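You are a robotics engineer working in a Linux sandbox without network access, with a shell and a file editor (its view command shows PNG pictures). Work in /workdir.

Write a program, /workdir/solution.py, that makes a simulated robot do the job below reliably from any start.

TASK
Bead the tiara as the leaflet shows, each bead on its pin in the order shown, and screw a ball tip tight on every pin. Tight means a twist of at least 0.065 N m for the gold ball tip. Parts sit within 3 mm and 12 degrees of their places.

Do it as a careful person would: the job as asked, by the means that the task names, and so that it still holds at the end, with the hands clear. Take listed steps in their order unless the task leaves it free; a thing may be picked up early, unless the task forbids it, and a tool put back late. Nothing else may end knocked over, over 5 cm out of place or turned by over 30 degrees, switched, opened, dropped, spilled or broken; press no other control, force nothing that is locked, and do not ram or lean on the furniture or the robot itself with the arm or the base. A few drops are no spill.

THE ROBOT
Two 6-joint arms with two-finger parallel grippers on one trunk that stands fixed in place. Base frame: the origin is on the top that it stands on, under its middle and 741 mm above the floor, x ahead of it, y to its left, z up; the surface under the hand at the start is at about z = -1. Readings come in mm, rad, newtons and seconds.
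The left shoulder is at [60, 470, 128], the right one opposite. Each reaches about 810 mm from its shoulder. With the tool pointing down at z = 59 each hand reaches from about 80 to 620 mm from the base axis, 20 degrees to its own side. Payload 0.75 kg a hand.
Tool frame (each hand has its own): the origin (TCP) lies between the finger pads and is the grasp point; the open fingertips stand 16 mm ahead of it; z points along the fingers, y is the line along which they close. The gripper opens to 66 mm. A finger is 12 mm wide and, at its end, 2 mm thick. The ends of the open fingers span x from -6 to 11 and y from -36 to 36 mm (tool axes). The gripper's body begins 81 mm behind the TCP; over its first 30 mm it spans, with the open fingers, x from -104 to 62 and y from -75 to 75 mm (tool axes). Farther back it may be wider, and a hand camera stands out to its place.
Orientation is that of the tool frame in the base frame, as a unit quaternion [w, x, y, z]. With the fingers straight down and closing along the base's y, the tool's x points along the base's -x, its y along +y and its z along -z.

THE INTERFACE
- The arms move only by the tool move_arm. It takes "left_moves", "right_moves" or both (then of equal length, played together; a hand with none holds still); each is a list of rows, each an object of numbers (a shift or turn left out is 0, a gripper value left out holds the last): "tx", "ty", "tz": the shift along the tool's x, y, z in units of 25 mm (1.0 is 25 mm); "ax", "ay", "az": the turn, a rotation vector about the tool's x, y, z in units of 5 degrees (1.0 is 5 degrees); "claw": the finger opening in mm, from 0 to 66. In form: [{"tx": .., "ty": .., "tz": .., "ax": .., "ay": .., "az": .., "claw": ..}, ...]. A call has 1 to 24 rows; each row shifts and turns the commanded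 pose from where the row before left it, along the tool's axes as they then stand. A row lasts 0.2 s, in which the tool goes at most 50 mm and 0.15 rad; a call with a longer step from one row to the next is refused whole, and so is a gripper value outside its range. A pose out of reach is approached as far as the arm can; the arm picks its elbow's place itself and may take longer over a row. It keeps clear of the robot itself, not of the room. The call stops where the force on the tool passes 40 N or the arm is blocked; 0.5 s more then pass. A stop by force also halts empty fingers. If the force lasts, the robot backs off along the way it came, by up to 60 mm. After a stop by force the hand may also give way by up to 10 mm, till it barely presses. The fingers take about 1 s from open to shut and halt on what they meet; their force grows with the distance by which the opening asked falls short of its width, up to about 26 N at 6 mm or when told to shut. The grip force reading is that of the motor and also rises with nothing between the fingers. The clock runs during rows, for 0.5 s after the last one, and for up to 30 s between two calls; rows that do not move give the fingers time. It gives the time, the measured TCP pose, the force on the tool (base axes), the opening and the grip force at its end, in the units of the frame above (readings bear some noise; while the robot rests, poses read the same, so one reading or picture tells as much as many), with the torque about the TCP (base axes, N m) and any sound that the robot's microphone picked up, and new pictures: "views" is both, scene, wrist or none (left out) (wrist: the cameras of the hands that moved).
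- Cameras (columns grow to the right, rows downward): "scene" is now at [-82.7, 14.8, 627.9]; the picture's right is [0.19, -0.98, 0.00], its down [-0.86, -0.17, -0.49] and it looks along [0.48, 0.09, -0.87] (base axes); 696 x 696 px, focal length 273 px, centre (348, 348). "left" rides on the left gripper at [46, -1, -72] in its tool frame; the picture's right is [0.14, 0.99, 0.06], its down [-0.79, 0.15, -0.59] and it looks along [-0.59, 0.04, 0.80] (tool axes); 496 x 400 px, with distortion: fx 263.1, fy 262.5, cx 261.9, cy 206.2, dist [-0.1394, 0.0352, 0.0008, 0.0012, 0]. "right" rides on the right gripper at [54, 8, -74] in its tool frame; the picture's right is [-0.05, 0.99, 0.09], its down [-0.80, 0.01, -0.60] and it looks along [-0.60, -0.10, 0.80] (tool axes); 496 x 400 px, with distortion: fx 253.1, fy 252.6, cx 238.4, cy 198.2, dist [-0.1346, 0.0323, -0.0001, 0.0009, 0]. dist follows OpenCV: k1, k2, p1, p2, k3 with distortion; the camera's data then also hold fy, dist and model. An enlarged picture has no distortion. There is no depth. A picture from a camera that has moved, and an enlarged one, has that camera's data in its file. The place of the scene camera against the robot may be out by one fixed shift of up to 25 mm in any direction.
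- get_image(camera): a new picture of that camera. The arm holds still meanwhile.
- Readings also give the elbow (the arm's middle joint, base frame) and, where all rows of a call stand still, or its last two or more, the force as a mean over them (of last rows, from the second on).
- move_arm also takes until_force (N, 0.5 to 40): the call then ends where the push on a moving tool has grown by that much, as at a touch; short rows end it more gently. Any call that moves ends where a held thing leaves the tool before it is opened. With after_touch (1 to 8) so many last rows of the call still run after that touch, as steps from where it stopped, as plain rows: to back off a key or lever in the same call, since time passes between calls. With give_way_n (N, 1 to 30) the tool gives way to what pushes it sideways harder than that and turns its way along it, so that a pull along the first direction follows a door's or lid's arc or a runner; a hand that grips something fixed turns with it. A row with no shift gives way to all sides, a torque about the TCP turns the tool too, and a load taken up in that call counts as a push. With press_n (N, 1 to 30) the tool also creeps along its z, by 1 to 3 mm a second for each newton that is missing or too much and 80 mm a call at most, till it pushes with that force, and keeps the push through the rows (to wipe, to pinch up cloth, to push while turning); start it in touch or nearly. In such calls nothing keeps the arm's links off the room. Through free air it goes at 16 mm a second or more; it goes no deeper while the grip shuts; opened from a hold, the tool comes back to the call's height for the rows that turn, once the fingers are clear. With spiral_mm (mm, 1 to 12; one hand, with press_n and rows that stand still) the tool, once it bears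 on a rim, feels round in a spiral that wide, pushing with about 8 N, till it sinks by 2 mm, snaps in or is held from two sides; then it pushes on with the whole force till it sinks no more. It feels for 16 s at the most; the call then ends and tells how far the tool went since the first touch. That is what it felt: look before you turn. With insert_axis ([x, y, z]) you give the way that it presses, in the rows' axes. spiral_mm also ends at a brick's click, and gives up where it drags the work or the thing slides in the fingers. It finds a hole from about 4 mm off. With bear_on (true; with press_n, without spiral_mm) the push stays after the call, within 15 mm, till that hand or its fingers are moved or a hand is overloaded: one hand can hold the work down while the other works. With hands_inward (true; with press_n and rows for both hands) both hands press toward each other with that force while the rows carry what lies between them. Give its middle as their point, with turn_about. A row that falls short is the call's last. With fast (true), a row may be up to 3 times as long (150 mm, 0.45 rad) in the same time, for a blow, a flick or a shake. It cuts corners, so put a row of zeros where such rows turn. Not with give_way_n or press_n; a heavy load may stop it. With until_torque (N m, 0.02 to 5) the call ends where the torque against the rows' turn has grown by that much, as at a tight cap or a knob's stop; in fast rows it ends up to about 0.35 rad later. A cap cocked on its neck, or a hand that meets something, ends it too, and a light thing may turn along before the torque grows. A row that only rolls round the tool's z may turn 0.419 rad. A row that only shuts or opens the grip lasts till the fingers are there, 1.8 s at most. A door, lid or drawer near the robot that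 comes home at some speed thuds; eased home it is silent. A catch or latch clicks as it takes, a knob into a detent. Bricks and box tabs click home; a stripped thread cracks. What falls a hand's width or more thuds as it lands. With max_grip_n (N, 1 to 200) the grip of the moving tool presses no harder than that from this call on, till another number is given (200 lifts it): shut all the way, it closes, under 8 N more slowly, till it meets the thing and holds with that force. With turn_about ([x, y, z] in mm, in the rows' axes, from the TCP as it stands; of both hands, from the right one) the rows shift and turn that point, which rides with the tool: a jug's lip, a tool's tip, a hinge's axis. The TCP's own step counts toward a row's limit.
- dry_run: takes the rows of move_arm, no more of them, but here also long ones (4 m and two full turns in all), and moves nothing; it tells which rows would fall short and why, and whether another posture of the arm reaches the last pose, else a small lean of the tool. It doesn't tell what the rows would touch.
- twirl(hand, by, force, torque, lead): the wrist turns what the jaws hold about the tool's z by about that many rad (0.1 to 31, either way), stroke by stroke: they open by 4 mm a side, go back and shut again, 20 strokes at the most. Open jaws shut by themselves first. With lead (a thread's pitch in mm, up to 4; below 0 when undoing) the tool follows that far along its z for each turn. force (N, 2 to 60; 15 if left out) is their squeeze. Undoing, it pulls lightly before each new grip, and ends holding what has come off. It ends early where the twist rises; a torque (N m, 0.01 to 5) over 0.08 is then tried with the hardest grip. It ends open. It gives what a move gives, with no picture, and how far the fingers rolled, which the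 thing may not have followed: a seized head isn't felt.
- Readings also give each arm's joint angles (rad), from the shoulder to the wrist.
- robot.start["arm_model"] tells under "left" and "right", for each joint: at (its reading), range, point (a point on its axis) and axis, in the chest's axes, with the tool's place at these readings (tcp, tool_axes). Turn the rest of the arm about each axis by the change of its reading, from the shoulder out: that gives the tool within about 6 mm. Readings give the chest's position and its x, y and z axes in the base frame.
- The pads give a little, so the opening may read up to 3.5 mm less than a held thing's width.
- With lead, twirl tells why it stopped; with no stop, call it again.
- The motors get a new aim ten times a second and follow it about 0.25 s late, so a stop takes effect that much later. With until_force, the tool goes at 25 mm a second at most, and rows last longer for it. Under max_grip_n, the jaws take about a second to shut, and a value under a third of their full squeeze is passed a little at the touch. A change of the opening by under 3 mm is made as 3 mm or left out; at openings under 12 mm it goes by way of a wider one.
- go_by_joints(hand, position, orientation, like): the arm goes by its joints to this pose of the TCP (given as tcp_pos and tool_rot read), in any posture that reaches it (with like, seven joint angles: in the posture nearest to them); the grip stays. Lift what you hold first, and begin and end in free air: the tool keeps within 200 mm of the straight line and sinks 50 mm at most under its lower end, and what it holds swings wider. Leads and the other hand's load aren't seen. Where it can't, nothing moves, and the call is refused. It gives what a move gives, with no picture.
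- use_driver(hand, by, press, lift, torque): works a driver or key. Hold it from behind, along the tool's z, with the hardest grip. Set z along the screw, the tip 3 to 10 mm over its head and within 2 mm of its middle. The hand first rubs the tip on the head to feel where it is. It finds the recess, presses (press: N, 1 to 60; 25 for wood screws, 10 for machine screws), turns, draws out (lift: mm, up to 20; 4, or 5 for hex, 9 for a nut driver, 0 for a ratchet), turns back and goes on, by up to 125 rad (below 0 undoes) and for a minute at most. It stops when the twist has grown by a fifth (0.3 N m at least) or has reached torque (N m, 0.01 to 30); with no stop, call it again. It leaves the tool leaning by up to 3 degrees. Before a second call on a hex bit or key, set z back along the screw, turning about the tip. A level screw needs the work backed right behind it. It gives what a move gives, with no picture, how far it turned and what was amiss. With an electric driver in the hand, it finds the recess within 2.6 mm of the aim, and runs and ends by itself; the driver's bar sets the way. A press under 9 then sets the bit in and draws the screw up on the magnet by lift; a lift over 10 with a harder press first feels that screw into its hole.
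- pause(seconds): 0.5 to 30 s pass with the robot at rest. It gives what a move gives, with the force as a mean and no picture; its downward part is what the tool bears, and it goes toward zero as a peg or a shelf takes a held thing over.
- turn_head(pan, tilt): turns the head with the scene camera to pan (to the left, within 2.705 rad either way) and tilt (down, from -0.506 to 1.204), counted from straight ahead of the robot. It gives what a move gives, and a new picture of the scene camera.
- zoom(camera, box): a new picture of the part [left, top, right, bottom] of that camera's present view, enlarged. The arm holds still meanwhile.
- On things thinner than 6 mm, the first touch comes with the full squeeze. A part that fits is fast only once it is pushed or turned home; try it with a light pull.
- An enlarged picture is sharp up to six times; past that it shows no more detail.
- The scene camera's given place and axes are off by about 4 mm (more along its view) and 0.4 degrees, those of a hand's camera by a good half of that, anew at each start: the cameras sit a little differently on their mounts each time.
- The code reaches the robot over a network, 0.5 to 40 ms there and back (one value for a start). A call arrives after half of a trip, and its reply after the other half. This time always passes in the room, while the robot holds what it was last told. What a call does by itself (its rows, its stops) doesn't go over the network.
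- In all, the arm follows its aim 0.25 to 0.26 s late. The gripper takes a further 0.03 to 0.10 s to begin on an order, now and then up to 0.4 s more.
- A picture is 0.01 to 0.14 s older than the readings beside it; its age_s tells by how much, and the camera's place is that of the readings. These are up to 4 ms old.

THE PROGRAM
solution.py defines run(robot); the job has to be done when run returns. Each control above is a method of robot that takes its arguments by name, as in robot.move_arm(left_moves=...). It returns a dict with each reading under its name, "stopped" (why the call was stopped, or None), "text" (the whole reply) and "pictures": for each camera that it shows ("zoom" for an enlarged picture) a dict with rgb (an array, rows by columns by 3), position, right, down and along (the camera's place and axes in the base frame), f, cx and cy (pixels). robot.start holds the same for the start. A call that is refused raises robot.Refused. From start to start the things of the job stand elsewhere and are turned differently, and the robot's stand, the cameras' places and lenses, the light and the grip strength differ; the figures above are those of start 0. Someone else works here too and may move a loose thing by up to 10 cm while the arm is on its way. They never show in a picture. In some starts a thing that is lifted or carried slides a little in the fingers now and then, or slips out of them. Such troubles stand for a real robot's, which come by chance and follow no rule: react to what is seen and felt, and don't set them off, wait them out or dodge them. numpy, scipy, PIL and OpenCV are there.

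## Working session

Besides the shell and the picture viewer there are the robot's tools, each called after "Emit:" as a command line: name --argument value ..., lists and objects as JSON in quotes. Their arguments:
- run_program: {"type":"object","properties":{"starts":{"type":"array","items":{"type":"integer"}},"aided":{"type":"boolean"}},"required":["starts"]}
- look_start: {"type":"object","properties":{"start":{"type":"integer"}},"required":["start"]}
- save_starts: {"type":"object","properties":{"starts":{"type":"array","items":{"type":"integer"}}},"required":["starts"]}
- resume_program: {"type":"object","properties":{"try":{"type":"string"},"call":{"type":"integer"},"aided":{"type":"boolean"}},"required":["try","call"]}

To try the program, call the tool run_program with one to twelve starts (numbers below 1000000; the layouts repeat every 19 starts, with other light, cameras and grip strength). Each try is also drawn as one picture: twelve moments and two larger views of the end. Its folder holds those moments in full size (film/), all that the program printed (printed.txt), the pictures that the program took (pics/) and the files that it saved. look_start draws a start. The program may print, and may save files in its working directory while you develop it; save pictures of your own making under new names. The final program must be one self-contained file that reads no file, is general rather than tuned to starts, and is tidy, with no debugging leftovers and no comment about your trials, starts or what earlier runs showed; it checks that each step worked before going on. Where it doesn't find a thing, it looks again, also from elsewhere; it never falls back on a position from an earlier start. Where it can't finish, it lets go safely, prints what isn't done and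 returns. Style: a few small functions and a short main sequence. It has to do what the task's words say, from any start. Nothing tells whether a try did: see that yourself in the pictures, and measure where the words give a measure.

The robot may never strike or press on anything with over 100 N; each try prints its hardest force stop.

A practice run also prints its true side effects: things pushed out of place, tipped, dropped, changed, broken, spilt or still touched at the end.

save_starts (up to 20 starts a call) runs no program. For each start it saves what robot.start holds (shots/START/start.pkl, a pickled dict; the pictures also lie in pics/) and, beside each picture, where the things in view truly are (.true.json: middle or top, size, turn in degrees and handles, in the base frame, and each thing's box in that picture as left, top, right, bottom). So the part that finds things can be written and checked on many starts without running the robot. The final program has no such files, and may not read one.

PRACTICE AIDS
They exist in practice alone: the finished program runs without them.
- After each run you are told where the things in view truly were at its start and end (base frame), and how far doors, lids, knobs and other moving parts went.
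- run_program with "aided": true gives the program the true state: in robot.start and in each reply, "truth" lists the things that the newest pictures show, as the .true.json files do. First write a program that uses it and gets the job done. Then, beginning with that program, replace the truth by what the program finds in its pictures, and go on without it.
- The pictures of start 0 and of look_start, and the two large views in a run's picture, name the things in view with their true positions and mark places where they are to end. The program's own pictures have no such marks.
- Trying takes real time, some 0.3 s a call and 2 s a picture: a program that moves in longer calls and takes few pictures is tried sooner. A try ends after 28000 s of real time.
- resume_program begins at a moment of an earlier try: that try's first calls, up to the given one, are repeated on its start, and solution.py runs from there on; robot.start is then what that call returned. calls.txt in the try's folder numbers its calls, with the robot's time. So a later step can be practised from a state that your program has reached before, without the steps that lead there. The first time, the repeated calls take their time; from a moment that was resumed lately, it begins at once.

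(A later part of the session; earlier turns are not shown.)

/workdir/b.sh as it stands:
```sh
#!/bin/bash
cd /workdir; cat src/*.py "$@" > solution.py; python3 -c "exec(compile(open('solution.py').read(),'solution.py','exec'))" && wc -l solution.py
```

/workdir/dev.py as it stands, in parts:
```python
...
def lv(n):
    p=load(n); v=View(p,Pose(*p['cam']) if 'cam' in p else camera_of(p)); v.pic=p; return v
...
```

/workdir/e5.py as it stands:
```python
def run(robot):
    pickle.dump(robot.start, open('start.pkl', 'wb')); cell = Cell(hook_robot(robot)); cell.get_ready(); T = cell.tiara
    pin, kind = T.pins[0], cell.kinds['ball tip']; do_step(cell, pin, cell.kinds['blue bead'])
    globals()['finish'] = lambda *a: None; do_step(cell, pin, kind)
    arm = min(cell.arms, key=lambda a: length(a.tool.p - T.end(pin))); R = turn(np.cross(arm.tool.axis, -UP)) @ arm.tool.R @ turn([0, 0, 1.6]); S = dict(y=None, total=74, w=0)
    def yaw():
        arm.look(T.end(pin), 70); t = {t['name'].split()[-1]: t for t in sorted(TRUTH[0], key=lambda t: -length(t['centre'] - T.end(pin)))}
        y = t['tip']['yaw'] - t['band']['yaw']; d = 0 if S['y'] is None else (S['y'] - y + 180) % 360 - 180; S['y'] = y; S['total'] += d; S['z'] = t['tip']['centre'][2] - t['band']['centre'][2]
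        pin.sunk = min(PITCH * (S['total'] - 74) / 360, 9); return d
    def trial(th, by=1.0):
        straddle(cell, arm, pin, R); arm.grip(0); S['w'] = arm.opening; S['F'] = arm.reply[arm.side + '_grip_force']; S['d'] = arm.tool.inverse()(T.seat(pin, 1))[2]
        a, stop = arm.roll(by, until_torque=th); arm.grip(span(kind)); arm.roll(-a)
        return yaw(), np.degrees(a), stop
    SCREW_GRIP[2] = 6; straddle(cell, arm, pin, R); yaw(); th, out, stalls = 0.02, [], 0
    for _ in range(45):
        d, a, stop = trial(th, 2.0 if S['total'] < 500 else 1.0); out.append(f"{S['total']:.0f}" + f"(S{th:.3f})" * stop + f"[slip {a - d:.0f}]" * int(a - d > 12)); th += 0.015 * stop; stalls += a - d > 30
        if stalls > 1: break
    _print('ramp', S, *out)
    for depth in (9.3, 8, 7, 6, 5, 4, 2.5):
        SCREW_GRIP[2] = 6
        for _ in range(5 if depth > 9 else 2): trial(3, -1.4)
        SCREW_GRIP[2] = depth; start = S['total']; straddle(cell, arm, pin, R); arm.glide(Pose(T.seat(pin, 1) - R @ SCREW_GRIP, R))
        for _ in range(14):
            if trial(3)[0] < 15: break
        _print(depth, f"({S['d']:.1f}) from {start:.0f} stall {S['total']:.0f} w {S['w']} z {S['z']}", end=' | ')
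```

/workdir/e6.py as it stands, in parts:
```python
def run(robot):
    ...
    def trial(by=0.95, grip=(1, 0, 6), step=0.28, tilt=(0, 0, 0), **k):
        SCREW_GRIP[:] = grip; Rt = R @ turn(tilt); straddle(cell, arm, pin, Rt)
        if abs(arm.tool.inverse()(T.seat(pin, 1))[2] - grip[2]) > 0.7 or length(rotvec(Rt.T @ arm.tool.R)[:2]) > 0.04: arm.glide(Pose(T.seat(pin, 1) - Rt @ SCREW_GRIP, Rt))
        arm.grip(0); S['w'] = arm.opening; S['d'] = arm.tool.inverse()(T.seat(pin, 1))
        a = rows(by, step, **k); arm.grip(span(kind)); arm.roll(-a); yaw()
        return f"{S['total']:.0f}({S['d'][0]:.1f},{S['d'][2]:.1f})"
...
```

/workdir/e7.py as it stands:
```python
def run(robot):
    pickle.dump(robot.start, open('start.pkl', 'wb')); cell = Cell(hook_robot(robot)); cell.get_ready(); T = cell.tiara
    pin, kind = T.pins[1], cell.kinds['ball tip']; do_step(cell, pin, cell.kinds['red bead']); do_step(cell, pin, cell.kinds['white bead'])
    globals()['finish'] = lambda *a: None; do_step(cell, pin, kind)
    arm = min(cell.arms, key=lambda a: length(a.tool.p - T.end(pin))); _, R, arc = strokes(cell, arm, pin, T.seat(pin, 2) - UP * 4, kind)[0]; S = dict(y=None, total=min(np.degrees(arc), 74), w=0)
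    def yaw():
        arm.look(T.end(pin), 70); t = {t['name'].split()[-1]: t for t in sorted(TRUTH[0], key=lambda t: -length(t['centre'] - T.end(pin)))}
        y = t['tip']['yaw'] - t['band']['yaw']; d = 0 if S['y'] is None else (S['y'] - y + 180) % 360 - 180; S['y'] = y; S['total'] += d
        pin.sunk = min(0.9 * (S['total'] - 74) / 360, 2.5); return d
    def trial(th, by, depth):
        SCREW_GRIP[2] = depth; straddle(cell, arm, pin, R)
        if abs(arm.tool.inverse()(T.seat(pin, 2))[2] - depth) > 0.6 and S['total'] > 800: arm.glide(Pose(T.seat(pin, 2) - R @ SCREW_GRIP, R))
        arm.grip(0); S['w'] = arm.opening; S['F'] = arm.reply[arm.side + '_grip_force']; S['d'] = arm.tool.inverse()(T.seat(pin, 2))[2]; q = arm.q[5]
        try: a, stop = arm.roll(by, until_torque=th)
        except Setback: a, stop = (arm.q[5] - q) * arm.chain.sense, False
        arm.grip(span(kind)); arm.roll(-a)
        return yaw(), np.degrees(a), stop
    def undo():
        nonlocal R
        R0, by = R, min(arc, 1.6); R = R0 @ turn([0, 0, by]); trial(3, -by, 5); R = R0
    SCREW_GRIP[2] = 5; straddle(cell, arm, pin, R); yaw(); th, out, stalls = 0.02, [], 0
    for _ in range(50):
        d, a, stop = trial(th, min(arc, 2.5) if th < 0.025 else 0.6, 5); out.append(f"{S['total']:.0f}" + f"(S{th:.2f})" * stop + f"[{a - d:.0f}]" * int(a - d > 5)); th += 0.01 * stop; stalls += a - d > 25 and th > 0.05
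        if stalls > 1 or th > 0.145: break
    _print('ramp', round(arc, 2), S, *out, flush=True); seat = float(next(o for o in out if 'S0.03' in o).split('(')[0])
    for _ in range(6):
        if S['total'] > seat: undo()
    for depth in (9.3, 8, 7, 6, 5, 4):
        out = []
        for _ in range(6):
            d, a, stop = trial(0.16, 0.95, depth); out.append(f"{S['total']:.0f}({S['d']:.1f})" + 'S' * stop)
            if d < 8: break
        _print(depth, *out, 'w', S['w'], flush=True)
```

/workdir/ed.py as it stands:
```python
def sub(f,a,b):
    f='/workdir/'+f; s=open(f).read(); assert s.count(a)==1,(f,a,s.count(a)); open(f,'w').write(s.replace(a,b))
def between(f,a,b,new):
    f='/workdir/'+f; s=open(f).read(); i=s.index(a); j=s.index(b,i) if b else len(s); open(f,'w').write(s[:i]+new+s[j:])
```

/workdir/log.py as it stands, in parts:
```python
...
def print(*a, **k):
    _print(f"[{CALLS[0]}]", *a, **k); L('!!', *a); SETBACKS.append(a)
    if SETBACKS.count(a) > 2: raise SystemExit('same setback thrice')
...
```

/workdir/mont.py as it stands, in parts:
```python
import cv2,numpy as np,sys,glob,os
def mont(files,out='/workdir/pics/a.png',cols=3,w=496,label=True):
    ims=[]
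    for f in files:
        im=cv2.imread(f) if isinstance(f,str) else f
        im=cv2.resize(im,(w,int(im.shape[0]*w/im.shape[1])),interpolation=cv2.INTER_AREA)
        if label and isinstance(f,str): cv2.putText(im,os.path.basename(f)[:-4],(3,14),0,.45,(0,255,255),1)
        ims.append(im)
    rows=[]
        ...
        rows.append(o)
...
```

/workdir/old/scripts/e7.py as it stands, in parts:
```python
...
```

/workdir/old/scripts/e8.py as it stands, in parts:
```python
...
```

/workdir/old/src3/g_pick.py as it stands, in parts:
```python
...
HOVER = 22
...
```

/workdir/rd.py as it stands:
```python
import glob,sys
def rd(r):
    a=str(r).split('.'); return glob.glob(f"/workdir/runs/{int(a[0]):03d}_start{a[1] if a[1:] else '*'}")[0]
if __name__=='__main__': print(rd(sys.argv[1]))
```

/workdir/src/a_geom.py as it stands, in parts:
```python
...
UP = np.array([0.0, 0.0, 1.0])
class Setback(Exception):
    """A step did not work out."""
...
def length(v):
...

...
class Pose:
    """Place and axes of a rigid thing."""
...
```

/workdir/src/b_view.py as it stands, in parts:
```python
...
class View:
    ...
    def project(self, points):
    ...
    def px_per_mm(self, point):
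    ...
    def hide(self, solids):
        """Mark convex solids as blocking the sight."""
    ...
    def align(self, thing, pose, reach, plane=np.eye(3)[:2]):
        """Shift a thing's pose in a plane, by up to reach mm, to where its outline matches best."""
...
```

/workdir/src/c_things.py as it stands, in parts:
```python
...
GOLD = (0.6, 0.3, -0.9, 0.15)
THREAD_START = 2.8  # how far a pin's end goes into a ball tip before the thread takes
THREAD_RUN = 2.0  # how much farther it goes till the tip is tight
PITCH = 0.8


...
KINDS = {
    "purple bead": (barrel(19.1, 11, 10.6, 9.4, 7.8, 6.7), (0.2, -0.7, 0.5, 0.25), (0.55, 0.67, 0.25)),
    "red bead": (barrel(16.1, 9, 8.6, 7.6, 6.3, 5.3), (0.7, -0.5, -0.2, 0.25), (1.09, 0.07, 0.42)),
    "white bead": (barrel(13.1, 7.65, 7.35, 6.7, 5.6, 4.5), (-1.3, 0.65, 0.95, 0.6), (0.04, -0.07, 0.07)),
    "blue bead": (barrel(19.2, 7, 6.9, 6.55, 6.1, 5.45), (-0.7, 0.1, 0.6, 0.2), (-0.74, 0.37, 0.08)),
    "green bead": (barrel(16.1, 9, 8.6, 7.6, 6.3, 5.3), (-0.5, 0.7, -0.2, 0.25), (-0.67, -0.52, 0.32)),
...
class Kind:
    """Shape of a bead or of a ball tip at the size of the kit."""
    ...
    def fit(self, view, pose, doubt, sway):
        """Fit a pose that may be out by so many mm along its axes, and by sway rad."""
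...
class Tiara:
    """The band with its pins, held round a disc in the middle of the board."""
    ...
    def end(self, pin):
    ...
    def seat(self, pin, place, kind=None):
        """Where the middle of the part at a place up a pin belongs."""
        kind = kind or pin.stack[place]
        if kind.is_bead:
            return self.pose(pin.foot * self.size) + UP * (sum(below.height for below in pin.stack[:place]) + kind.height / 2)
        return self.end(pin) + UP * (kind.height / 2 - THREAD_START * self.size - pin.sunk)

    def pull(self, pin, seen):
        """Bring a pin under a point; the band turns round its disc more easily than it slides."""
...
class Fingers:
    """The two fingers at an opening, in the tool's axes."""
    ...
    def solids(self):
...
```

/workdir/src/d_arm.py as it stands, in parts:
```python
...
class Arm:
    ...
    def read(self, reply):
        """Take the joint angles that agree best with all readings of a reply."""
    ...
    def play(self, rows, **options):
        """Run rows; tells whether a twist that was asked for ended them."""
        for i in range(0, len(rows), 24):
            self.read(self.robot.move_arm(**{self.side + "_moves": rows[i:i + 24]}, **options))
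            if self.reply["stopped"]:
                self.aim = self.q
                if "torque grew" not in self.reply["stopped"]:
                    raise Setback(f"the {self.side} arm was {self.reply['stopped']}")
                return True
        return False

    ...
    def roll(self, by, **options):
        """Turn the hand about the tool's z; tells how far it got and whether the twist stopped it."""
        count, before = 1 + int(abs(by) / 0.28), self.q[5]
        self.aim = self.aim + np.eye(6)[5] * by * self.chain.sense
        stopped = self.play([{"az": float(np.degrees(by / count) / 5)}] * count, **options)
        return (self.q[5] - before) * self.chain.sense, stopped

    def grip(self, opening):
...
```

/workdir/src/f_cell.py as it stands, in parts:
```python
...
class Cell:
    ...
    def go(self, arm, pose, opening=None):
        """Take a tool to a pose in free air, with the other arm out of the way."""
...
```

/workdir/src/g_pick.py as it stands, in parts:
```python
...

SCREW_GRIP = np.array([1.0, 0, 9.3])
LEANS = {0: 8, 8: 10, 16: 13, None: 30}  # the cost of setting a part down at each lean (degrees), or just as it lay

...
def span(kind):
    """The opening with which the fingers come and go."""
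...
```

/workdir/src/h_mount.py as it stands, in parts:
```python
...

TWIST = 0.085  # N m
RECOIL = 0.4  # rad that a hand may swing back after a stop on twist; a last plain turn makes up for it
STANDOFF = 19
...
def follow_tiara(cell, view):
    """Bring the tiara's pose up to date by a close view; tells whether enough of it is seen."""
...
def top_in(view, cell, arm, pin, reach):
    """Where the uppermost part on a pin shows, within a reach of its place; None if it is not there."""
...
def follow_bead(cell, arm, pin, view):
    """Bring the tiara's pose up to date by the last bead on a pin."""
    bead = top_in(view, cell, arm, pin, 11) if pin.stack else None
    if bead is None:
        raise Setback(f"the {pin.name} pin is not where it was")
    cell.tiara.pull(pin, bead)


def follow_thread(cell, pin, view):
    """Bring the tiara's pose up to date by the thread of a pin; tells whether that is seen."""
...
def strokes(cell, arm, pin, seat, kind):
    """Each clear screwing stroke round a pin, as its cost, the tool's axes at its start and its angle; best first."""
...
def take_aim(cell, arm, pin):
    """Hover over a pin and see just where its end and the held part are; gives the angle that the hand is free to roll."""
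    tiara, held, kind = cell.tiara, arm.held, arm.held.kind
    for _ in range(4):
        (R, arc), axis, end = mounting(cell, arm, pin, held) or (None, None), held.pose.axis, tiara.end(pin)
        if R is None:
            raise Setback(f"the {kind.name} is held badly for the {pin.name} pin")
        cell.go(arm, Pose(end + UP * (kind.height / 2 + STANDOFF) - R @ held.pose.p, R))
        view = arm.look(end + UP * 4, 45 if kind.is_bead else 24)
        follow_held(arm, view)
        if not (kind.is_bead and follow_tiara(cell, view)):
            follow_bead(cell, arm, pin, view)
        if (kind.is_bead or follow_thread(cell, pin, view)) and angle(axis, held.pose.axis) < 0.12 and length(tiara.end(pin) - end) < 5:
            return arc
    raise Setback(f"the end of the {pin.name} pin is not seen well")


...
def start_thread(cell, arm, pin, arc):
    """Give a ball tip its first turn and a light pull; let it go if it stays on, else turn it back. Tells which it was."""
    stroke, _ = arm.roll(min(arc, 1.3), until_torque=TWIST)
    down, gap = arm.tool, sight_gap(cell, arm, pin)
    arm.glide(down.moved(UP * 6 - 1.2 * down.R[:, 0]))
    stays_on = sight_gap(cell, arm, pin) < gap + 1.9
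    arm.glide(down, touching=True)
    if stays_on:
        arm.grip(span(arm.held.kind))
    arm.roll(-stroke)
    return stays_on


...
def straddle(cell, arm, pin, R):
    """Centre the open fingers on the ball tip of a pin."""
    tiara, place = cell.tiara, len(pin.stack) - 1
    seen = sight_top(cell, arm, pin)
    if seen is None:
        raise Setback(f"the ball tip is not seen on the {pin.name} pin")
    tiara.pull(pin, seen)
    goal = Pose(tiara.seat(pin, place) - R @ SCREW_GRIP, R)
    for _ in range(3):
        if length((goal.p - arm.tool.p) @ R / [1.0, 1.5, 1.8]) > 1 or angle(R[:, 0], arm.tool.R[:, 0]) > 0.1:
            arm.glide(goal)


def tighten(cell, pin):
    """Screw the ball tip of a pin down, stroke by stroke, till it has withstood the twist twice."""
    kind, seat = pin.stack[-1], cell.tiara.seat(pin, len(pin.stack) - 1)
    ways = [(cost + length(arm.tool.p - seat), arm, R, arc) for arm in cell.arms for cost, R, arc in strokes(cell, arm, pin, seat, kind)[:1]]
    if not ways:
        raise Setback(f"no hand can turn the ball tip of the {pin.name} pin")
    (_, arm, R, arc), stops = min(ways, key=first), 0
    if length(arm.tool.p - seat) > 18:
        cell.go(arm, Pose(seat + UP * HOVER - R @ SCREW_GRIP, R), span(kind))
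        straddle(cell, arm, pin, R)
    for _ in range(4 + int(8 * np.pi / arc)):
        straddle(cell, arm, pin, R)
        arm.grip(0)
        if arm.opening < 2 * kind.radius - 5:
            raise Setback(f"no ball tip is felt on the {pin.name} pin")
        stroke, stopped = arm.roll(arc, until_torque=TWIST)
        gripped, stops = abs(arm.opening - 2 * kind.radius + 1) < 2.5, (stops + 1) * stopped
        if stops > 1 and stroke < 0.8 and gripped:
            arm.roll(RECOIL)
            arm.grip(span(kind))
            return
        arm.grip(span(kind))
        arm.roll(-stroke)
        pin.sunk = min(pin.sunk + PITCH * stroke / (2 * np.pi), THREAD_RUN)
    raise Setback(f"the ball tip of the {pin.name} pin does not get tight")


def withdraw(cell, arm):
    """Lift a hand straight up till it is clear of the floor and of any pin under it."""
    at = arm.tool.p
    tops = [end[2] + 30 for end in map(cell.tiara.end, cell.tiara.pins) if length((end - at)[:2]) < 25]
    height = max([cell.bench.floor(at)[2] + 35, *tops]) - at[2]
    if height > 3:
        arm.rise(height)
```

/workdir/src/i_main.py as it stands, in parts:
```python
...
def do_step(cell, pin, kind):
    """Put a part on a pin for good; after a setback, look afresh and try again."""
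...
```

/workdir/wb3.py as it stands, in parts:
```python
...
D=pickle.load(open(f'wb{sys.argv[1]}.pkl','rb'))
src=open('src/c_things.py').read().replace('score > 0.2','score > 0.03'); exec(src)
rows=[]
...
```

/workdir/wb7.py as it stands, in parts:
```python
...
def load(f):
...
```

```bash
cd /workdir; cat > ts2.py <<'X'
import glob,re,sys,pickle,numpy as np
from rd import rd
d=rd(sys.argv[1]); last=None; tot=float(sys.argv[2]); out=[]
for f in sorted(glob.glob(d+'/v???_[lr]_yaw.pkl')):
    v=pickle.load(open(f,'rb')); T=v['truth'] or []; b=[t['yaw'] for t in T if 'band' in t['name']]
    near=sorted([t for t in T if np.linalg.norm(np.subtract(t['centre'][:2],v['point'][:2]))<12 and 'band' not in t['name']],key=lambda t:-t['centre'][2])
    y=np.array([t['yaw']-b[0] for t in near])
    if last is not None:
        dy=(last-y+180)%360-180; tot+=dy[0]; out.append(f"{tot:.0f}:{dy[0]:.0f}/{dy[1]:.0f}")
    last=y
print(*out)
X
python3 ts2.py 58.1912 1172; python3 ts2.py 57.1923 74; cat pv.py | head -20; ls runs/059_start1912 | grep -c png; ls runs/059_start1912 | grep png | sed -n '40,70p' | tr '\n' ' '
```

```text
1121:-51/-23 1174:53/0 1220:46/1 1227:7/0 1228:1/0 1224:-4/0 1200:-24/-1 1172:-28/0 1125:-47/-17 1159:34/23 1179:20/0 1198:19/0 1202:4/1 1169:-33/-1 1121:-48/-29 1164:43/21 1200:36/0 1217:17/1 1227:10/0 1221:-6/-1 1174:-47/0 1124:-50/-18 1162:38/26 1183:21/-1 1209:26/0 1211:2/1 1203:-8/0 1169:-34/-1 1124:-45/-28 1161:37/26 1179:18/0 1197:18/1 1198:1/0 1171:-27/-1 1121:-50/-26 1162:41/25 1179:17/0 1212:33/1 1231:19/1 1227:-4/-1 1206:-21/0 1173:-33/0 1124:-49/-25 1160:36/24 1199:39/0 1218:19/1 1226:8/0 1222:-4/-1 1173:-49/0 1123:-50/-24 1159:36/21 1177:18/1 1197:20/0 1202:5/0 1168:-34/0 1123:-45/-21 1173:50/0 1202:29/0 1203:1/0 1204:1/0
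190:116/0 299:109/4 413:114/0 523:110/3 579:56/55 640:61/9 692:52/58 747:55/37 805:58/44 864:59/54 916:52/45 920:4/1 943:23/0 960:17/0 966:6/0 968:2/0 974:6/0 982:8/0 981:-1/0 985:4/0 1000:15/0 1011:11/0 1014:3/0 1017:3/0 1022:5/1 1028:6/0 966:-62/0 889:-77/-26 812:-77/0 736:-76/-12 648:-88/-80 702:54/1 757:55/-1 813:56/1 872:59/0 930:58/0 957:27/0 973:16/0 974:1/0 916:-58/-1 836:-80/-77 891:55/4 955:64/3 972:17/0 972:0/-1 912:-60/1 824:-88/-18 880:56/57 935:55/24 983:48/1 1000:17/0 1007:7/-1 964:-43/0 884:-80/-28 933:49/27 986:53/1 1010:24/0 1013:3/0 966:-47/0 887:-79/-26 929:42/30 940:11/0 865:-75/-52 779:-86/-79 834:55/56 891:57/55 940:49/11 973:33/1 974:1/0 914:-60/-7 827:-87/-80 862:35/55 902:40/56 923:21/23 924:1/0
from rd import rd
import sys,glob,cv2,numpy as np
from mont import mont
run=rd(sys.argv[1])
ims=[]
for n in sys.argv[2:]:
    f=glob.glob(f'{run}/v{int(n):03d}_*.png')[0]; im=cv2.imread(f)
    im=(255*(im/255.)**0.7).astype(np.uint8); im=cv2.resize(im,(372,300)) if im.shape[0]!=im.shape[1] else cv2.resize(im,(300,300))
    im=cv2.copyMakeBorder(im,0,0,0,372-im.shape[1],cv2.BORDER_CONSTANT)
    cv2.putText(im,f.split('/')[-1][:-4],(3,14),0,0.5,(0,255,255),1); ims.append(im)
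while len(ims)%4: ims.append(ims[0]*0)
cv2.imwrite('/workdir/pics/a.png',np.vstack([np.hstack(ims[i:i+4]) for i in range(0,len(ims),4)]))
168
v038_l_take_aim.png v039_l_sight_gap.png v040_l_sight_gap.png v041_l_sight_top.png v042_l_yaw.png v043_l_sight_top.png v044_l_yaw.png v045_l_sight_top.png v046_l_yaw.png v047_l_sight_top.png v048_l_yaw.png v049_l_sight_top.png v050_l_yaw.png v051_l_sight_top.png v052_l_yaw.png v053_l_sight_top.png v054_l_yaw.png v055_l_sight_top.png v056_l_yaw.png v057_l_sight_top.png v058_l_yaw.png v059_l_sight_top.png v060_l_yaw.png v061_l_sight_top.png v062_l_yaw.png v063_l_sight_top.png v064_l_yaw.png v065_l_sight_top.png v066_l_yaw.png v067_l_sight_top.png v068_l_yaw.png 
```

```bash
cd /workdir; python3 - <<'X'
s=open('e7.py').read()
s=s.replace("pin, kind = T.pins[1], cell.kinds['ball tip']; do_step(cell, pin, cell.kinds['red bead']); do_step","pin, kind = T.pins[0], cell.kinds['ball tip']; do_step").replace("T.seat(pin, 2)","T.seat(pin, 1)")
s=s.replace("min(arc, 2.5) if th < 0.025 else 0.6, 5)","min(arc, 2.5) if th < 0.035 else 0.6, 4.5)").replace("th, out, stalls = 0.02","th, out, stalls = 0.03").replace("(9.3, 8, 7, 6, 5, 4)","(9.3, 7.5, 6, 4.5, 3)").replace("S['total'] > seat:","S['total'] > seat - 30:")
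open('e8.py','w').write(s)
X
./b.sh dbg.py log.py e8.py
```

```text
1681 solution.py
```

Emit:
run_program --starts '[1912,1923]' --aided true

```text
start 1912: the program ran to its end; ended at 389 s after 279 calls; force stops 0; side effects: none; picture: runs/060_start1912/film.png
truly, at the start (base frame, mm): large purple bead middle [219.0, -119.0, 12.0], turned 79.0 degrees; white bead middle [348.0, -97.0, 9.0], turned 161.0 degrees; red bead middle [363.0, -11.0, 10.0], turned -112.0 degrees; long blue bead middle [195.0, -141.0, 9.0], turned -115.0 degrees; red bead middle [270.0, 293.0, 10.0], turned -169.0 degrees; white bead middle [201.0, 106.0, 9.0], turned 138.0 degrees; red bead middle [386.0, 205.0, 10.0], turned -98.0 degrees; white bead middle [177.0, 4.0, 9.0], turned 108.0 degrees; long blue bead middle [34.0, -120.0, -1.0], turned -156.0 degrees; long blue bead middle [363.0, 277.0, 9.0], turned 7.0 degrees; gold ball tip middle [363.0, 143.0, 10.0], turned 52.0 degrees; gold ball tip middle [129.0, -74.0, -1.0], turned -114.0 degrees; gold ball tip middle [122.0, 209.0, 0.0], turned 99.0 degrees; gold ball tip middle [138.0, 40.0, 0.0], turned -20.0 degrees; gold ball tip middle [395.0, 168.0, 0.0], turned -38.0 degrees; tiara band middle [285.0, 45.0, 46.0], turned -89.0 degrees
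truly, at the end (base frame, mm): large purple bead middle [216.0, -114.0, 12.0], turned 79.0 degrees; white bead middle [345.0, -92.0, 9.0], turned 161.0 degrees; red bead middle [360.0, -5.0, 10.0], turned -111.0 degrees; long blue bead middle [194.0, -135.0, 9.0], turned 35.0 degrees; red bead middle [265.0, 299.0, 10.0], turned -169.0 degrees; white bead middle [275.0, 111.0, 27.0], turned 10.0 degrees; red bead middle [382.0, 211.0, 10.0], turned -97.0 degrees; white bead middle [174.0, 9.0, 9.0], turned 108.0 degrees; long blue bead middle [34.0, -120.0, -1.0], turned -156.0 degrees; long blue bead middle [361.0, 283.0, 9.0], turned 12.0 degrees; gold ball tip middle [359.0, 149.0, 10.0], turned 52.0 degrees; gold ball tip middle [129.0, -74.0, -1.0], turned -114.0 degrees; gold ball tip middle [274.0, 111.0, 46.0], turned 168.0 degrees; gold ball tip middle [138.0, 40.0, 0.0], turned -20.0 degrees; gold ball tip middle [395.0, 168.0, 0.0], turned -38.0 degrees; tiara band middle [281.0, 52.0, 46.0], turned -92.0 degrees
ramp 4.45 {'y': 260.0, 'total': 1185.0, 'w': 11.9, 'F': 21.0, 'd': np.float64(4.950128511270535)} 218 364 501[6] 635[9] 772[6] 908[7] 1043[8] 1169(S0.03)[10] 1185(S0.04) 1185(S0.05)[23] 1185(S0.06)[24] 1186(S0.07)[23] 1185(S0.08)[26] 1185(S0.09)[24] 1185(S0.10)[26]
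9.3 1174(8.9) 1185(9.5) 1186(9.0) w 12.2
7.5 1185(8.0) w 12.2
6 1185(6.4) w 11.9
4.5 1185(4.6) w 11.9
3 1185(3.7) w 11.9

start 1923: the program ran to its end; ended at 400 s after 315 calls; force stops 0; side effects: none; picture: runs/060_start1923/film.png
truly, at the start (base frame, mm): large purple bead middle [434.0, 167.0, 14.0], turned 123.0 degrees; white bead middle [183.0, -7.0, 0.0], turned -31.0 degrees; red bead middle [313.0, 135.0, 13.0], turned 75.0 degrees; long blue bead middle [330.0, -131.0, 12.0], turned -7.0 degrees; red bead middle [457.0, 289.0, 13.0], turned -55.0 degrees; white bead middle [269.0, 208.0, 11.0], turned 142.0 degrees; red bead middle [372.0, 282.0, 13.0], turned -157.0 degrees; white bead middle [447.0, 68.0, 11.0], turned -60.0 degrees; long blue bead middle [292.0, -246.0, 12.0], turned -171.0 degrees; long blue bead middle [197.0, 36.0, 0.0], turned 106.0 degrees; gold ball tip middle [207.0, -190.0, 12.0], turned -37.0 degrees; gold ball tip middle [231.0, 41.0, 12.0], turned 116.0 degrees; gold ball tip middle [210.0, 237.0, 1.0], turned -29.0 degrees; gold ball tip middle [328.0, 179.0, 12.0], turned -158.0 degrees; gold ball tip middle [245.0, 0.0, 12.0], turned -106.0 degrees; tiara band middle [343.0, 25.0, 51.0], turned -97.0 degrees
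truly, at the end (base frame, mm): large purple bead middle [431.0, 170.0, 14.0], turned 123.0 degrees; white bead middle [183.0, -7.0, 0.0], turned -31.0 degrees; red bead middle [310.0, 138.0, 13.0], turned 75.0 degrees; long blue bead middle [331.0, -128.0, 12.0], turned -9.0 degrees; red bead middle [453.0, 292.0, 13.0], turned -55.0 degrees; white bead middle [339.0, 93.0, 31.0], turned -67.0 degrees; red bead middle [369.0, 285.0, 13.0], turned -157.0 degrees; white bead middle [445.0, 72.0, 11.0], turned -59.0 degrees; long blue bead middle [288.0, -244.0, 12.0], turned -170.0 degrees; long blue bead middle [197.0, 36.0, 0.0], turned 106.0 degrees; gold ball tip middle [205.0, -187.0, 12.0], turned -37.0 degrees; gold ball tip middle [229.0, 44.0, 12.0], turned 117.0 degrees; gold ball tip middle [339.0, 94.0, 51.0], turned -176.0 degrees; gold ball tip middle [325.0, 182.0, 12.0], turned -158.0 degrees; gold ball tip middle [243.0, 3.0, 12.0], turned -105.0 degrees; tiara band middle [341.0, 28.0, 51.0], turned -96.0 degrees
ramp 4.71 {'y': -79.0, 'total': 947.0, 'w': 12.4, 'F': 32.8, 'd': np.float64(4.954952599390182)} 217 365 503 639[7] 773[9] 908[8] 938(S0.03)[5] 946(S0.04) 947(S0.05) 948(S0.06) 947(S0.07)[5] 947(S0.08)[5] 948(S0.09)[5] 947(S0.10)[6] 947(S0.11)[7] 947(S0.12)[9] 948(S0.13)[6] 947(S0.14)[11]
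9.3 908(9.1) 947(9.8) 948(8.7)S w 12.4
7.5 948(7.5)S w 12.4
6 947(7.5)S w 12.4
4.5 948(4.2)S w 12.4
3 948(2.9)S w 11.6
```

```bash
cd /workdir; python3 pv.py 59.1912 41 42 65 66 115 116 166 167; cat dev.py | head -40; sed -n 1,30p aim.py
```

```text
import glob,os,sys,pickle,time
for f in sorted(glob.glob('/workdir/src/*.py')): exec(compile(open(f).read(),f,'exec'))
np.set_printoptions(precision=2, suppress=True, linewidth=160)
from mont import mont
def load(n):
    p=pickle.load(open(n+'.pkl','rb')); p['rgb']=cv2.imread(n+'.png')[:,:,::-1].copy(); return p
def lv(n):
    p=load(n); v=View(p,Pose(*p['cam']) if 'cam' in p else camera_of(p)); v.pic=p; return v
class FakeRobot:
    def __init__(s,path): s.start=pickle.load(open(path,'rb'))
def draw(view,thing=None,pose=None,reach=3,k=2,crop=None,gamma=1,im=None):
    if im is None:
        im=cv2.resize(np.clip(np.exp(view.log)-15,0,255)[:,:,::-1],None,fx=k,fy=k,interpolation=cv2.INTER_CUBIC)
        im=(255*(np.clip(im,0,255)/255.)**gamma).astype(np.uint8).copy()
    if thing is None: return im
    pts,nrm,tn=thing.outline(view,pose); u=view.project(pts)
    if len(u):
        m,s=view.edges(u,nrm,tn,reach)
        for p,a,b in zip(u,m,s): cv2.circle(im,tuple(int(round(x*16)) for x in (p+.5)*k-.5),16,(0,255,0) if abs(a)<1 and b>.05 else (255,0,255),-1,cv2.LINE_AA,4)
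    if crop is not None and len(u):
        c=((u.max(0)+u.min(0))/2*k); h=(u.max(0)-u.min(0)).max()*k*crop/2
        im=cv2.getRectSubPix(im,(int(2*h),int(2*h)),(float(c[0]),float(c[1])))
    return im
from col import *
from multiprocessing import Pool
def fit_t(t,v,doubt,z):
    scale=v.px_per_mm(t.pose.p+UP*30); now=Pose([*t.pose.p[:2],z],turn(UP*rotvec(t.pose.R)[2]))
    return best(v.fit(t,s,scale*np.array([2,1.5,1,.7,.6]),doubt) for s in (now,v.align(t,now,8)))
def one(f):
    v=lv(f[:-4]); p=v.pic; h=p['held']
    if h[0]=='ball tip' or not p['truth']: return
    T=p['tiara']; t=Tiara(); t.pose=Pose(T[0],T[1]); t.size=T[2]; K={n:Kind(n,T[2]) for n in KINDS}
    for pin,st in zip(t.pins,T[3]): pin.stack=[K[n] for n in st]
    pin=min(t.pins,key=lambda q:length(t.end(q)-p['point']))
    class arm: tool=Pose(*p['tool']); opening=p['opening']; held=Part(K[h[0]],h[1])
    arm.held.pose=Pose(h[1],h[2]); v.hide(arm.tool(x) for x in Fingers(p['opening']).solids())
    try: follow_held(arm,v)
    except Setback: return
    he=arm.tool(arm.held.pose.p); th=truth_at(v,he,14); tb=[x for x in p['truth'] if x['name'].endswith('band')]
    if not th or not tb: return
    end=np.r_[pin.foot[:2],pin.top]*t.size
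    te=tb[0]['centre']+turn(UP*np.radians(tb[0]['yaw']+90))@(end-np.array([-16.8,0,46])*t.size); rel=te-th['centre']
    out=[]
    for d in ([3,3,.4,.002,.002,.03],[3,3,1.2,.002,.002,.03],[3,3,1.2,.01,.01,.03],[3,3,1.2,.03,.03,.03]):
        pose,s=fit_t(t,v,d,T[0][2]); out.append(pose(end)-he-rel)
        if d[2:4]==[1.2,.002]: e0=pose(end)
    thr=Thread(t.size)
    for d in ([1,1,.001],[1,1,1]):
        st=v.align(thr,Pose(e0),2.5,*([v.camera.R.T[:2]] if d[2]==1 else [])); pose,s=v.fit(thr,st,v.px_per_mm(st.p)*np.array([.7,.5,.4]),d+[.001]*3)
        ok=s>.3 and v.sample(v.hidden,v.project(pose(thr.solid))).mean()<=60
        out.append((pose.p if ok else e0)-he-rel)
    u=unit(np.cross(arm.tool.R[:,1],UP)); B=np.array([u,np.cross(UP,u),UP])
    return f,pin.name,tilt_of(arm.held.pose.axis),np.array(out)@B.TTraceback (most recent call last):
  File "/workdir/pv.py", line 7, in <module>
    f=glob.glob(f'{run}/v{int(n):03d}_*.png')[0]; im=cv2.imread(f)
      ~~~~~~~~~~~~~~~~~~~~~~~~~~~~~~~~~~~~~~~^^^
IndexError: list index out of range
```

View /workdir/pics/a.png

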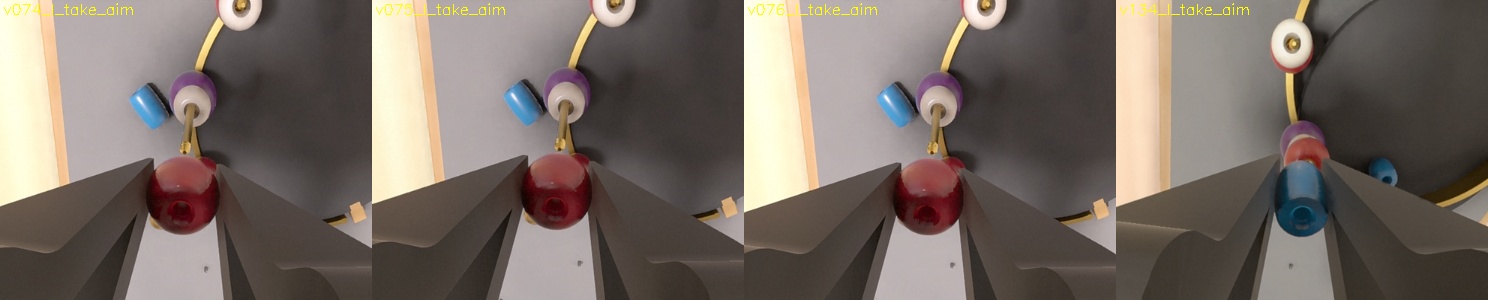

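```bash
cd /workdir; ls runs/059_start1912 | grep png | tail -3; python3 pv.py 59.1912 41 42 65 66 115 116 163 164
```

```text
v164_l_yaw.png
v165_l_sight_top.png
v166_l_yaw.png
```

View /workdir/pics/a.png

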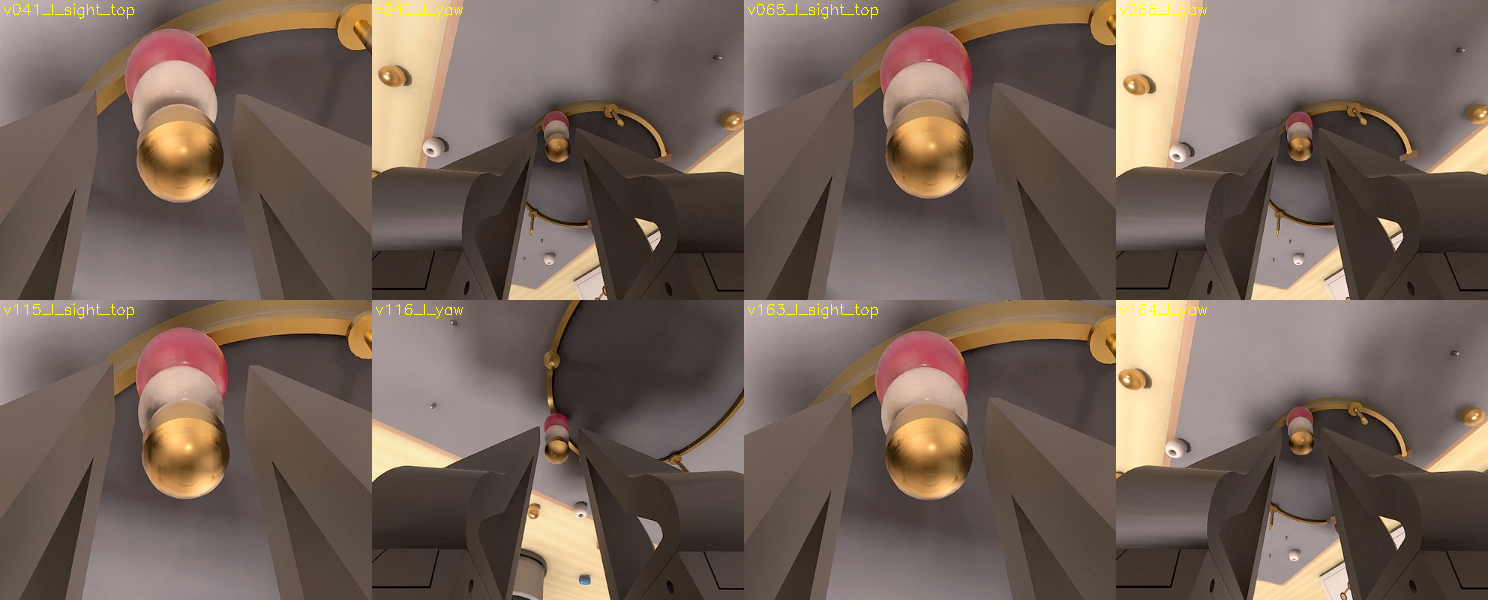

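```bash
cd /workdir; cat > th.py <<'X'
from dev import *
from rd import rd
d=rd(sys.argv[1]); last=None; tot=74; out=[]
for f in sorted(glob.glob(d+'/v???_[lr]_*.pkl')):
    v=lv(f[:-4]); p=v.pic; T=p['tiara']
    if not any('ball tip' in s for s in T[3]): continue
    t=Tiara(); t.pose=Pose(T[0],T[1]); t.size=T[2]; K={n:Kind(n,T[2]) for n in KINDS}
    for pin,st in zip(t.pins,T[3]): pin.stack=[K[n] for n in st]
    pin=next(q for q in t.pins if q.stack); tr=p['truth']
    if 'yaw' in f:
        y=min((x for x in tr if 'tip' in x['name']),key=lambda x:length(x['centre']-t.end(pin)))['yaw']-[x for x in tr if 'band' in x['name']][0]['yaw']
        if last is not None: tot+=(last-y+180)%360-180
        last=y; continue
    tool=Pose(*p['tool']); v.hide(tool(x) for x in Fingers(p['opening']-2).solids()); sc=v.px_per_mm(t.pose.p+UP*30); pin.sunk=min(tot/450,2.5)
    pose,s=v.fit(t,v.align(t,t.pose,4),sc*np.array([1.5,1,.7,.5,.4]),[3,3,.001,.0001,.0001,.003]); t.pose=pose
    k=K['ball tip']; seat=t.seat(pin,len(pin.stack)-1); tp,s2=k.fit(v,v.align(k,Pose(seat),4),[3,3,.1],.01)
    a,b=v.project(seat),v.project(seat+UP); h=(v.project(tp.p)-a)@(b-a)/((b-a)@(b-a))-pin.sunk
    out.append((tot,h,s))
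A=np.array(out); print(d[-13:],'share',np.median(A[:,2]).round(2))
for lo in range(0,1500,75):
    m=(A[:,0]>=lo)&(A[:,0]<lo+75)
    if m.any(): print(f"{A[m,0].mean():.0f}:{np.median(A[m,1]):.2f}(n{m.sum()},{A[m,1].std():.2f})",end=' ')
print()
X
(python3 th.py 59.1912; python3 th.py 60.1912; python3 th.py 57.1912) > s1.txt 2>&1 & (python3 th.py 59.1923; python3 th.py 60.1923;python3 th.py 57.1923) > s2.txt 2>&1; wait; cat s1.txt s2.txt
```

```text
059_start1912 share 0.62
74:0.31(n2,0.26) 162:-0.55(n1,0.00) 252:-0.28(n1,0.00) 341:-1.13(n1,0.00) 431:-0.83(n1,0.00) 522:-0.55(n1,0.00) 612:-0.89(n1,0.00) 724:-1.30(n2,0.12) 796:-1.41(n2,0.09) 860:-1.34(n2,0.04) 934:-1.60(n4,0.52) 1006:-2.25(n4,0.71) 1080:-2.09(n5,0.29) 1171:-2.76(n8,0.75) 1247:-2.70(n12,1.18) 1306:-2.74(n5,0.62) 1377:-2.81(n8,0.28) 1441:-2.83(n3,0.10) 
060_start1912 share 0.58
74:2.20(n2,0.62) 218:1.40(n1,0.00) 364:-0.98(n1,0.00) 501:-0.19(n1,0.00) 635:-0.48(n1,0.00) 772:-0.39(n1,0.00) 908:-0.05(n1,0.00) 1043:-0.99(n1,0.00) 1122:-0.22(n1,0.00) 1183:-0.23(n14,1.11) 
057_start1912 share 0.52
74:1.23(n2,0.61) 188:2.86(n1,0.00) 296:2.53(n1,0.00) 411:1.39(n1,0.00) 520:0.79(n1,0.00) 576:0.18(n1,0.00) 633:-0.37(n1,0.00) 716:-0.07(n2,0.25) 816:0.02(n3,0.53) 872:0.37(n2,0.14) 930:0.35(n4,0.73) 1013:-0.72(n8,0.68) 1082:-1.25(n18,1.03) 1167:-1.33(n27,2.16) 1207:-0.69(n6,0.51) 
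059_start1923 share 0.62
74:-1.73(n2,0.58) 186:-1.40(n2,0.01) 271:-1.38(n3,0.26) 349:-2.03(n2,0.22) 413:-2.44(n2,0.07) 484:-2.76(n2,0.06) 554:-2.50(n3,0.05) 633:-3.04(n3,0.42) 715:-3.01(n6,0.53) 801:-3.11(n4,0.67) 866:-3.00(n4,0.14) 948:-3.32(n7,1.69) 1009:-3.72(n5,0.23) 1089:-3.60(n9,0.68) 1161:-3.49(n6,0.29) 
060_start1923 share 0.58
74:1.99(n2,0.15) 217:-1.76(n1,0.00) 365:-1.04(n1,0.00) 503:-1.48(n1,0.00) 639:-1.91(n1,0.00) 773:-1.95(n1,0.00) 856:-0.64(n1,0.00) 943:-2.36(n19,0.96) 
057_start1923 share 0.45
74:0.02(n2,0.05) 190:-1.56(n1,0.00) 299:-1.71(n1,0.00) 413:-2.39(n1,0.00) 523:-3.98(n1,0.00) 579:-0.92(n1,0.00) 645:-5.44(n3,1.98) 719:-2.13(n4,2.23) 799:-5.51(n8,2.43) 866:-6.98(n17,2.36) 947:-4.73(n29,2.89) 1003:-5.34(n15,2.86) 
```

```bash
cd /workdir; mkdir -p old/src11; cp src/*.py old/src11/; python3 - <<'X'
from ed import *
sub('src/c_things.py','''THREAD_START = 2.8  # how far a pin's end goes into a ball tip before the thread takes
THREAD_RUN = 2.0  # how much farther it goes till the tip is tight
PITCH = 0.8
''','''THREAD_RUN = 2.4  # how far a ball tip sinks from where its thread takes till it sits on the beads
PITCH = 0.8
''')
sub('src/c_things.py','''        if kind.is_bead:
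            return self.pose(pin.foot * self.size) + UP * (sum(below.height for below in pin.stack[:place]) + kind.height / 2)
        return self.end(pin) + UP * (kind.height / 2 - THREAD_START * self.size - pin.sunk)
''','''        gap = 0 if kind.is_bead else THREAD_RUN - pin.sunk
        return self.pose(pin.foot * self.size) + UP * (sum(below.height for below in pin.stack[:place]) + gap + kind.height / 2)
''')
sub('src/g_pick.py','SCREW_GRIP = np.array([1.0, 0, 9.3])\n','SCREW_GRIP = np.array([1.0, 0, 7.8])  # as deep in the fingers as a ball tip can be while they stay clear of the bead under it\n')
sub('src/d_arm.py','''        """Run rows; tells whether a twist that was asked for ended them."""''','''        """Run rows; tells whether what they turn withstood them, so that the twist rose or the fingers slipped round it."""''')
sub('src/d_arm.py','''                if "torque grew" not in self.reply["stopped"]:
''','''                if "until_torque" not in options or not any(why in self.reply["stopped"] for why in ("torque grew", "left the tool")):
''')
sub('src/d_arm.py','tells how far it got and whether the twist stopped it.','tells how far it got and whether it was withstood.')
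sub('src/h_mount.py','TWIST = 0.085  # N m\n','SNUG, TIGHT = 0.055, 0.075  # N m: the twist by which a ball tip\'s seat is felt, and the one that it has to withstand there\n')
sub('src/h_mount.py','''    """Bring the tiara's pose up to date by the last bead on a pin."""
    bead = top_in(view, cell, arm, pin, 11) if pin.stack else None
    if bead is None:
        raise Setback(f"the {pin.name} pin is not where it was")
    cell.tiara.pull(pin, bead)
''','''    """Bring the tiara's pose up to date by the last bead on a pin; tells whether one is seen."""
    bead = top_in(view, cell, arm, pin, 11) if pin.stack else None
    if bead is not None:
        cell.tiara.pull(pin, bead)
    return bead is not None
''')
sub('src/h_mount.py','''        if not (kind.is_bead and follow_tiara(cell, view)):
            follow_bead(cell, arm, pin, view)
        if (kind.is_bead or follow_thread(cell, pin, view)) and angle''','''        band_seen, bead_seen = kind.is_bead and follow_tiara(cell, view), follow_bead(cell, arm, pin, view)
        if not (band_seen or bead_seen):
            raise Setback(f"the {pin.name} pin is not where it was")
        thread_seen = bead_seen and follow_thread(cell, pin, view)
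        if (kind.is_bead or thread_seen) and angle''')
sub('src/h_mount.py','until_torque=TWIST)\n    down','until_torque=TIGHT)\n    down')
sub('src/h_mount.py','[1.0, 1.5, 1.8]','[1.0, 1.5, 1.1]')
between('src/h_mount.py','def tighten','def withdraw','''def twist_tip(cell, arm, pin, R, arc, torque):
    """Give the ball tip of a pin one stroke and come back with open fingers; tells whether it withstood the torque."""
    kind = pin.stack[-1]
    straddle(cell, arm, pin, R)
    arm.grip(0)
    if arm.opening < 2 * kind.radius - 5:
        raise Setback(f"no ball tip is felt on the {pin.name} pin")
    stroke, stopped = arm.roll(arc, until_torque=torque)
    withstood = stopped and abs(arm.opening - 2 * kind.radius + 1) < 2.5
    if withstood:
        stroke += arm.roll(min(RECOIL, arc - stroke))[0]
    arm.grip(span(kind))
    arm.roll(-stroke)
    pin.sunk = min(pin.sunk + PITCH * stroke / (2 * np.pi), THREAD_RUN)
    return withstood


def tighten(cell, pin):
    """Screw the ball tip of a pin down to its seat, and go on in short strokes till it has withstood the full twist thrice."""
    kind, seat = pin.stack[-1], cell.tiara.seat(pin, len(pin.stack) - 1)
    ways = [(cost + length(arm.tool.p - seat), arm, R, arc) for arm in cell.arms for cost, R, arc in strokes(cell, arm, pin, seat, kind)[:1]]
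    if not ways:
        raise Setback(f"no hand can turn the ball tip of the {pin.name} pin")
    (_, arm, R, arc), stops = min(ways, key=first), 0
    if length(arm.tool.p - seat) > 18:
        cell.go(arm, Pose(seat + UP * HOVER - R @ SCREW_GRIP, R), span(kind))
        straddle(cell, arm, pin, R)
    if not any(twist_tip(cell, arm, pin, R, arc, SNUG) for _ in range(4 + int(9 * np.pi / arc))):
        raise Setback(f"the ball tip of the {pin.name} pin does not come to its seat")
    pin.sunk = THREAD_RUN
    for _ in range(10):
        stops += twist_tip(cell, arm, pin, R, min(arc, 0.95), TIGHT)
        if stops == 3:
            return
    raise Setback(f"the ball tip of the {pin.name} pin does not get tight")


''')
X
grep -n "TWIST\|THREAD_START" src/*.py; (python3 sim.py 0 1 2 3 4 5 6 7 8 > s1.txt 2>&1 & python3 sim.py 9 10 11 12 13 14 15 16 17 18 > s2.txt 2>&1; wait); cat s1.txt s2.txt | grep -o "layout [0-9]*\|arc[0-9]*\|!!!!![^|]*" | tr '\n' ' '
```

```text
layout 0 layout 9 
```

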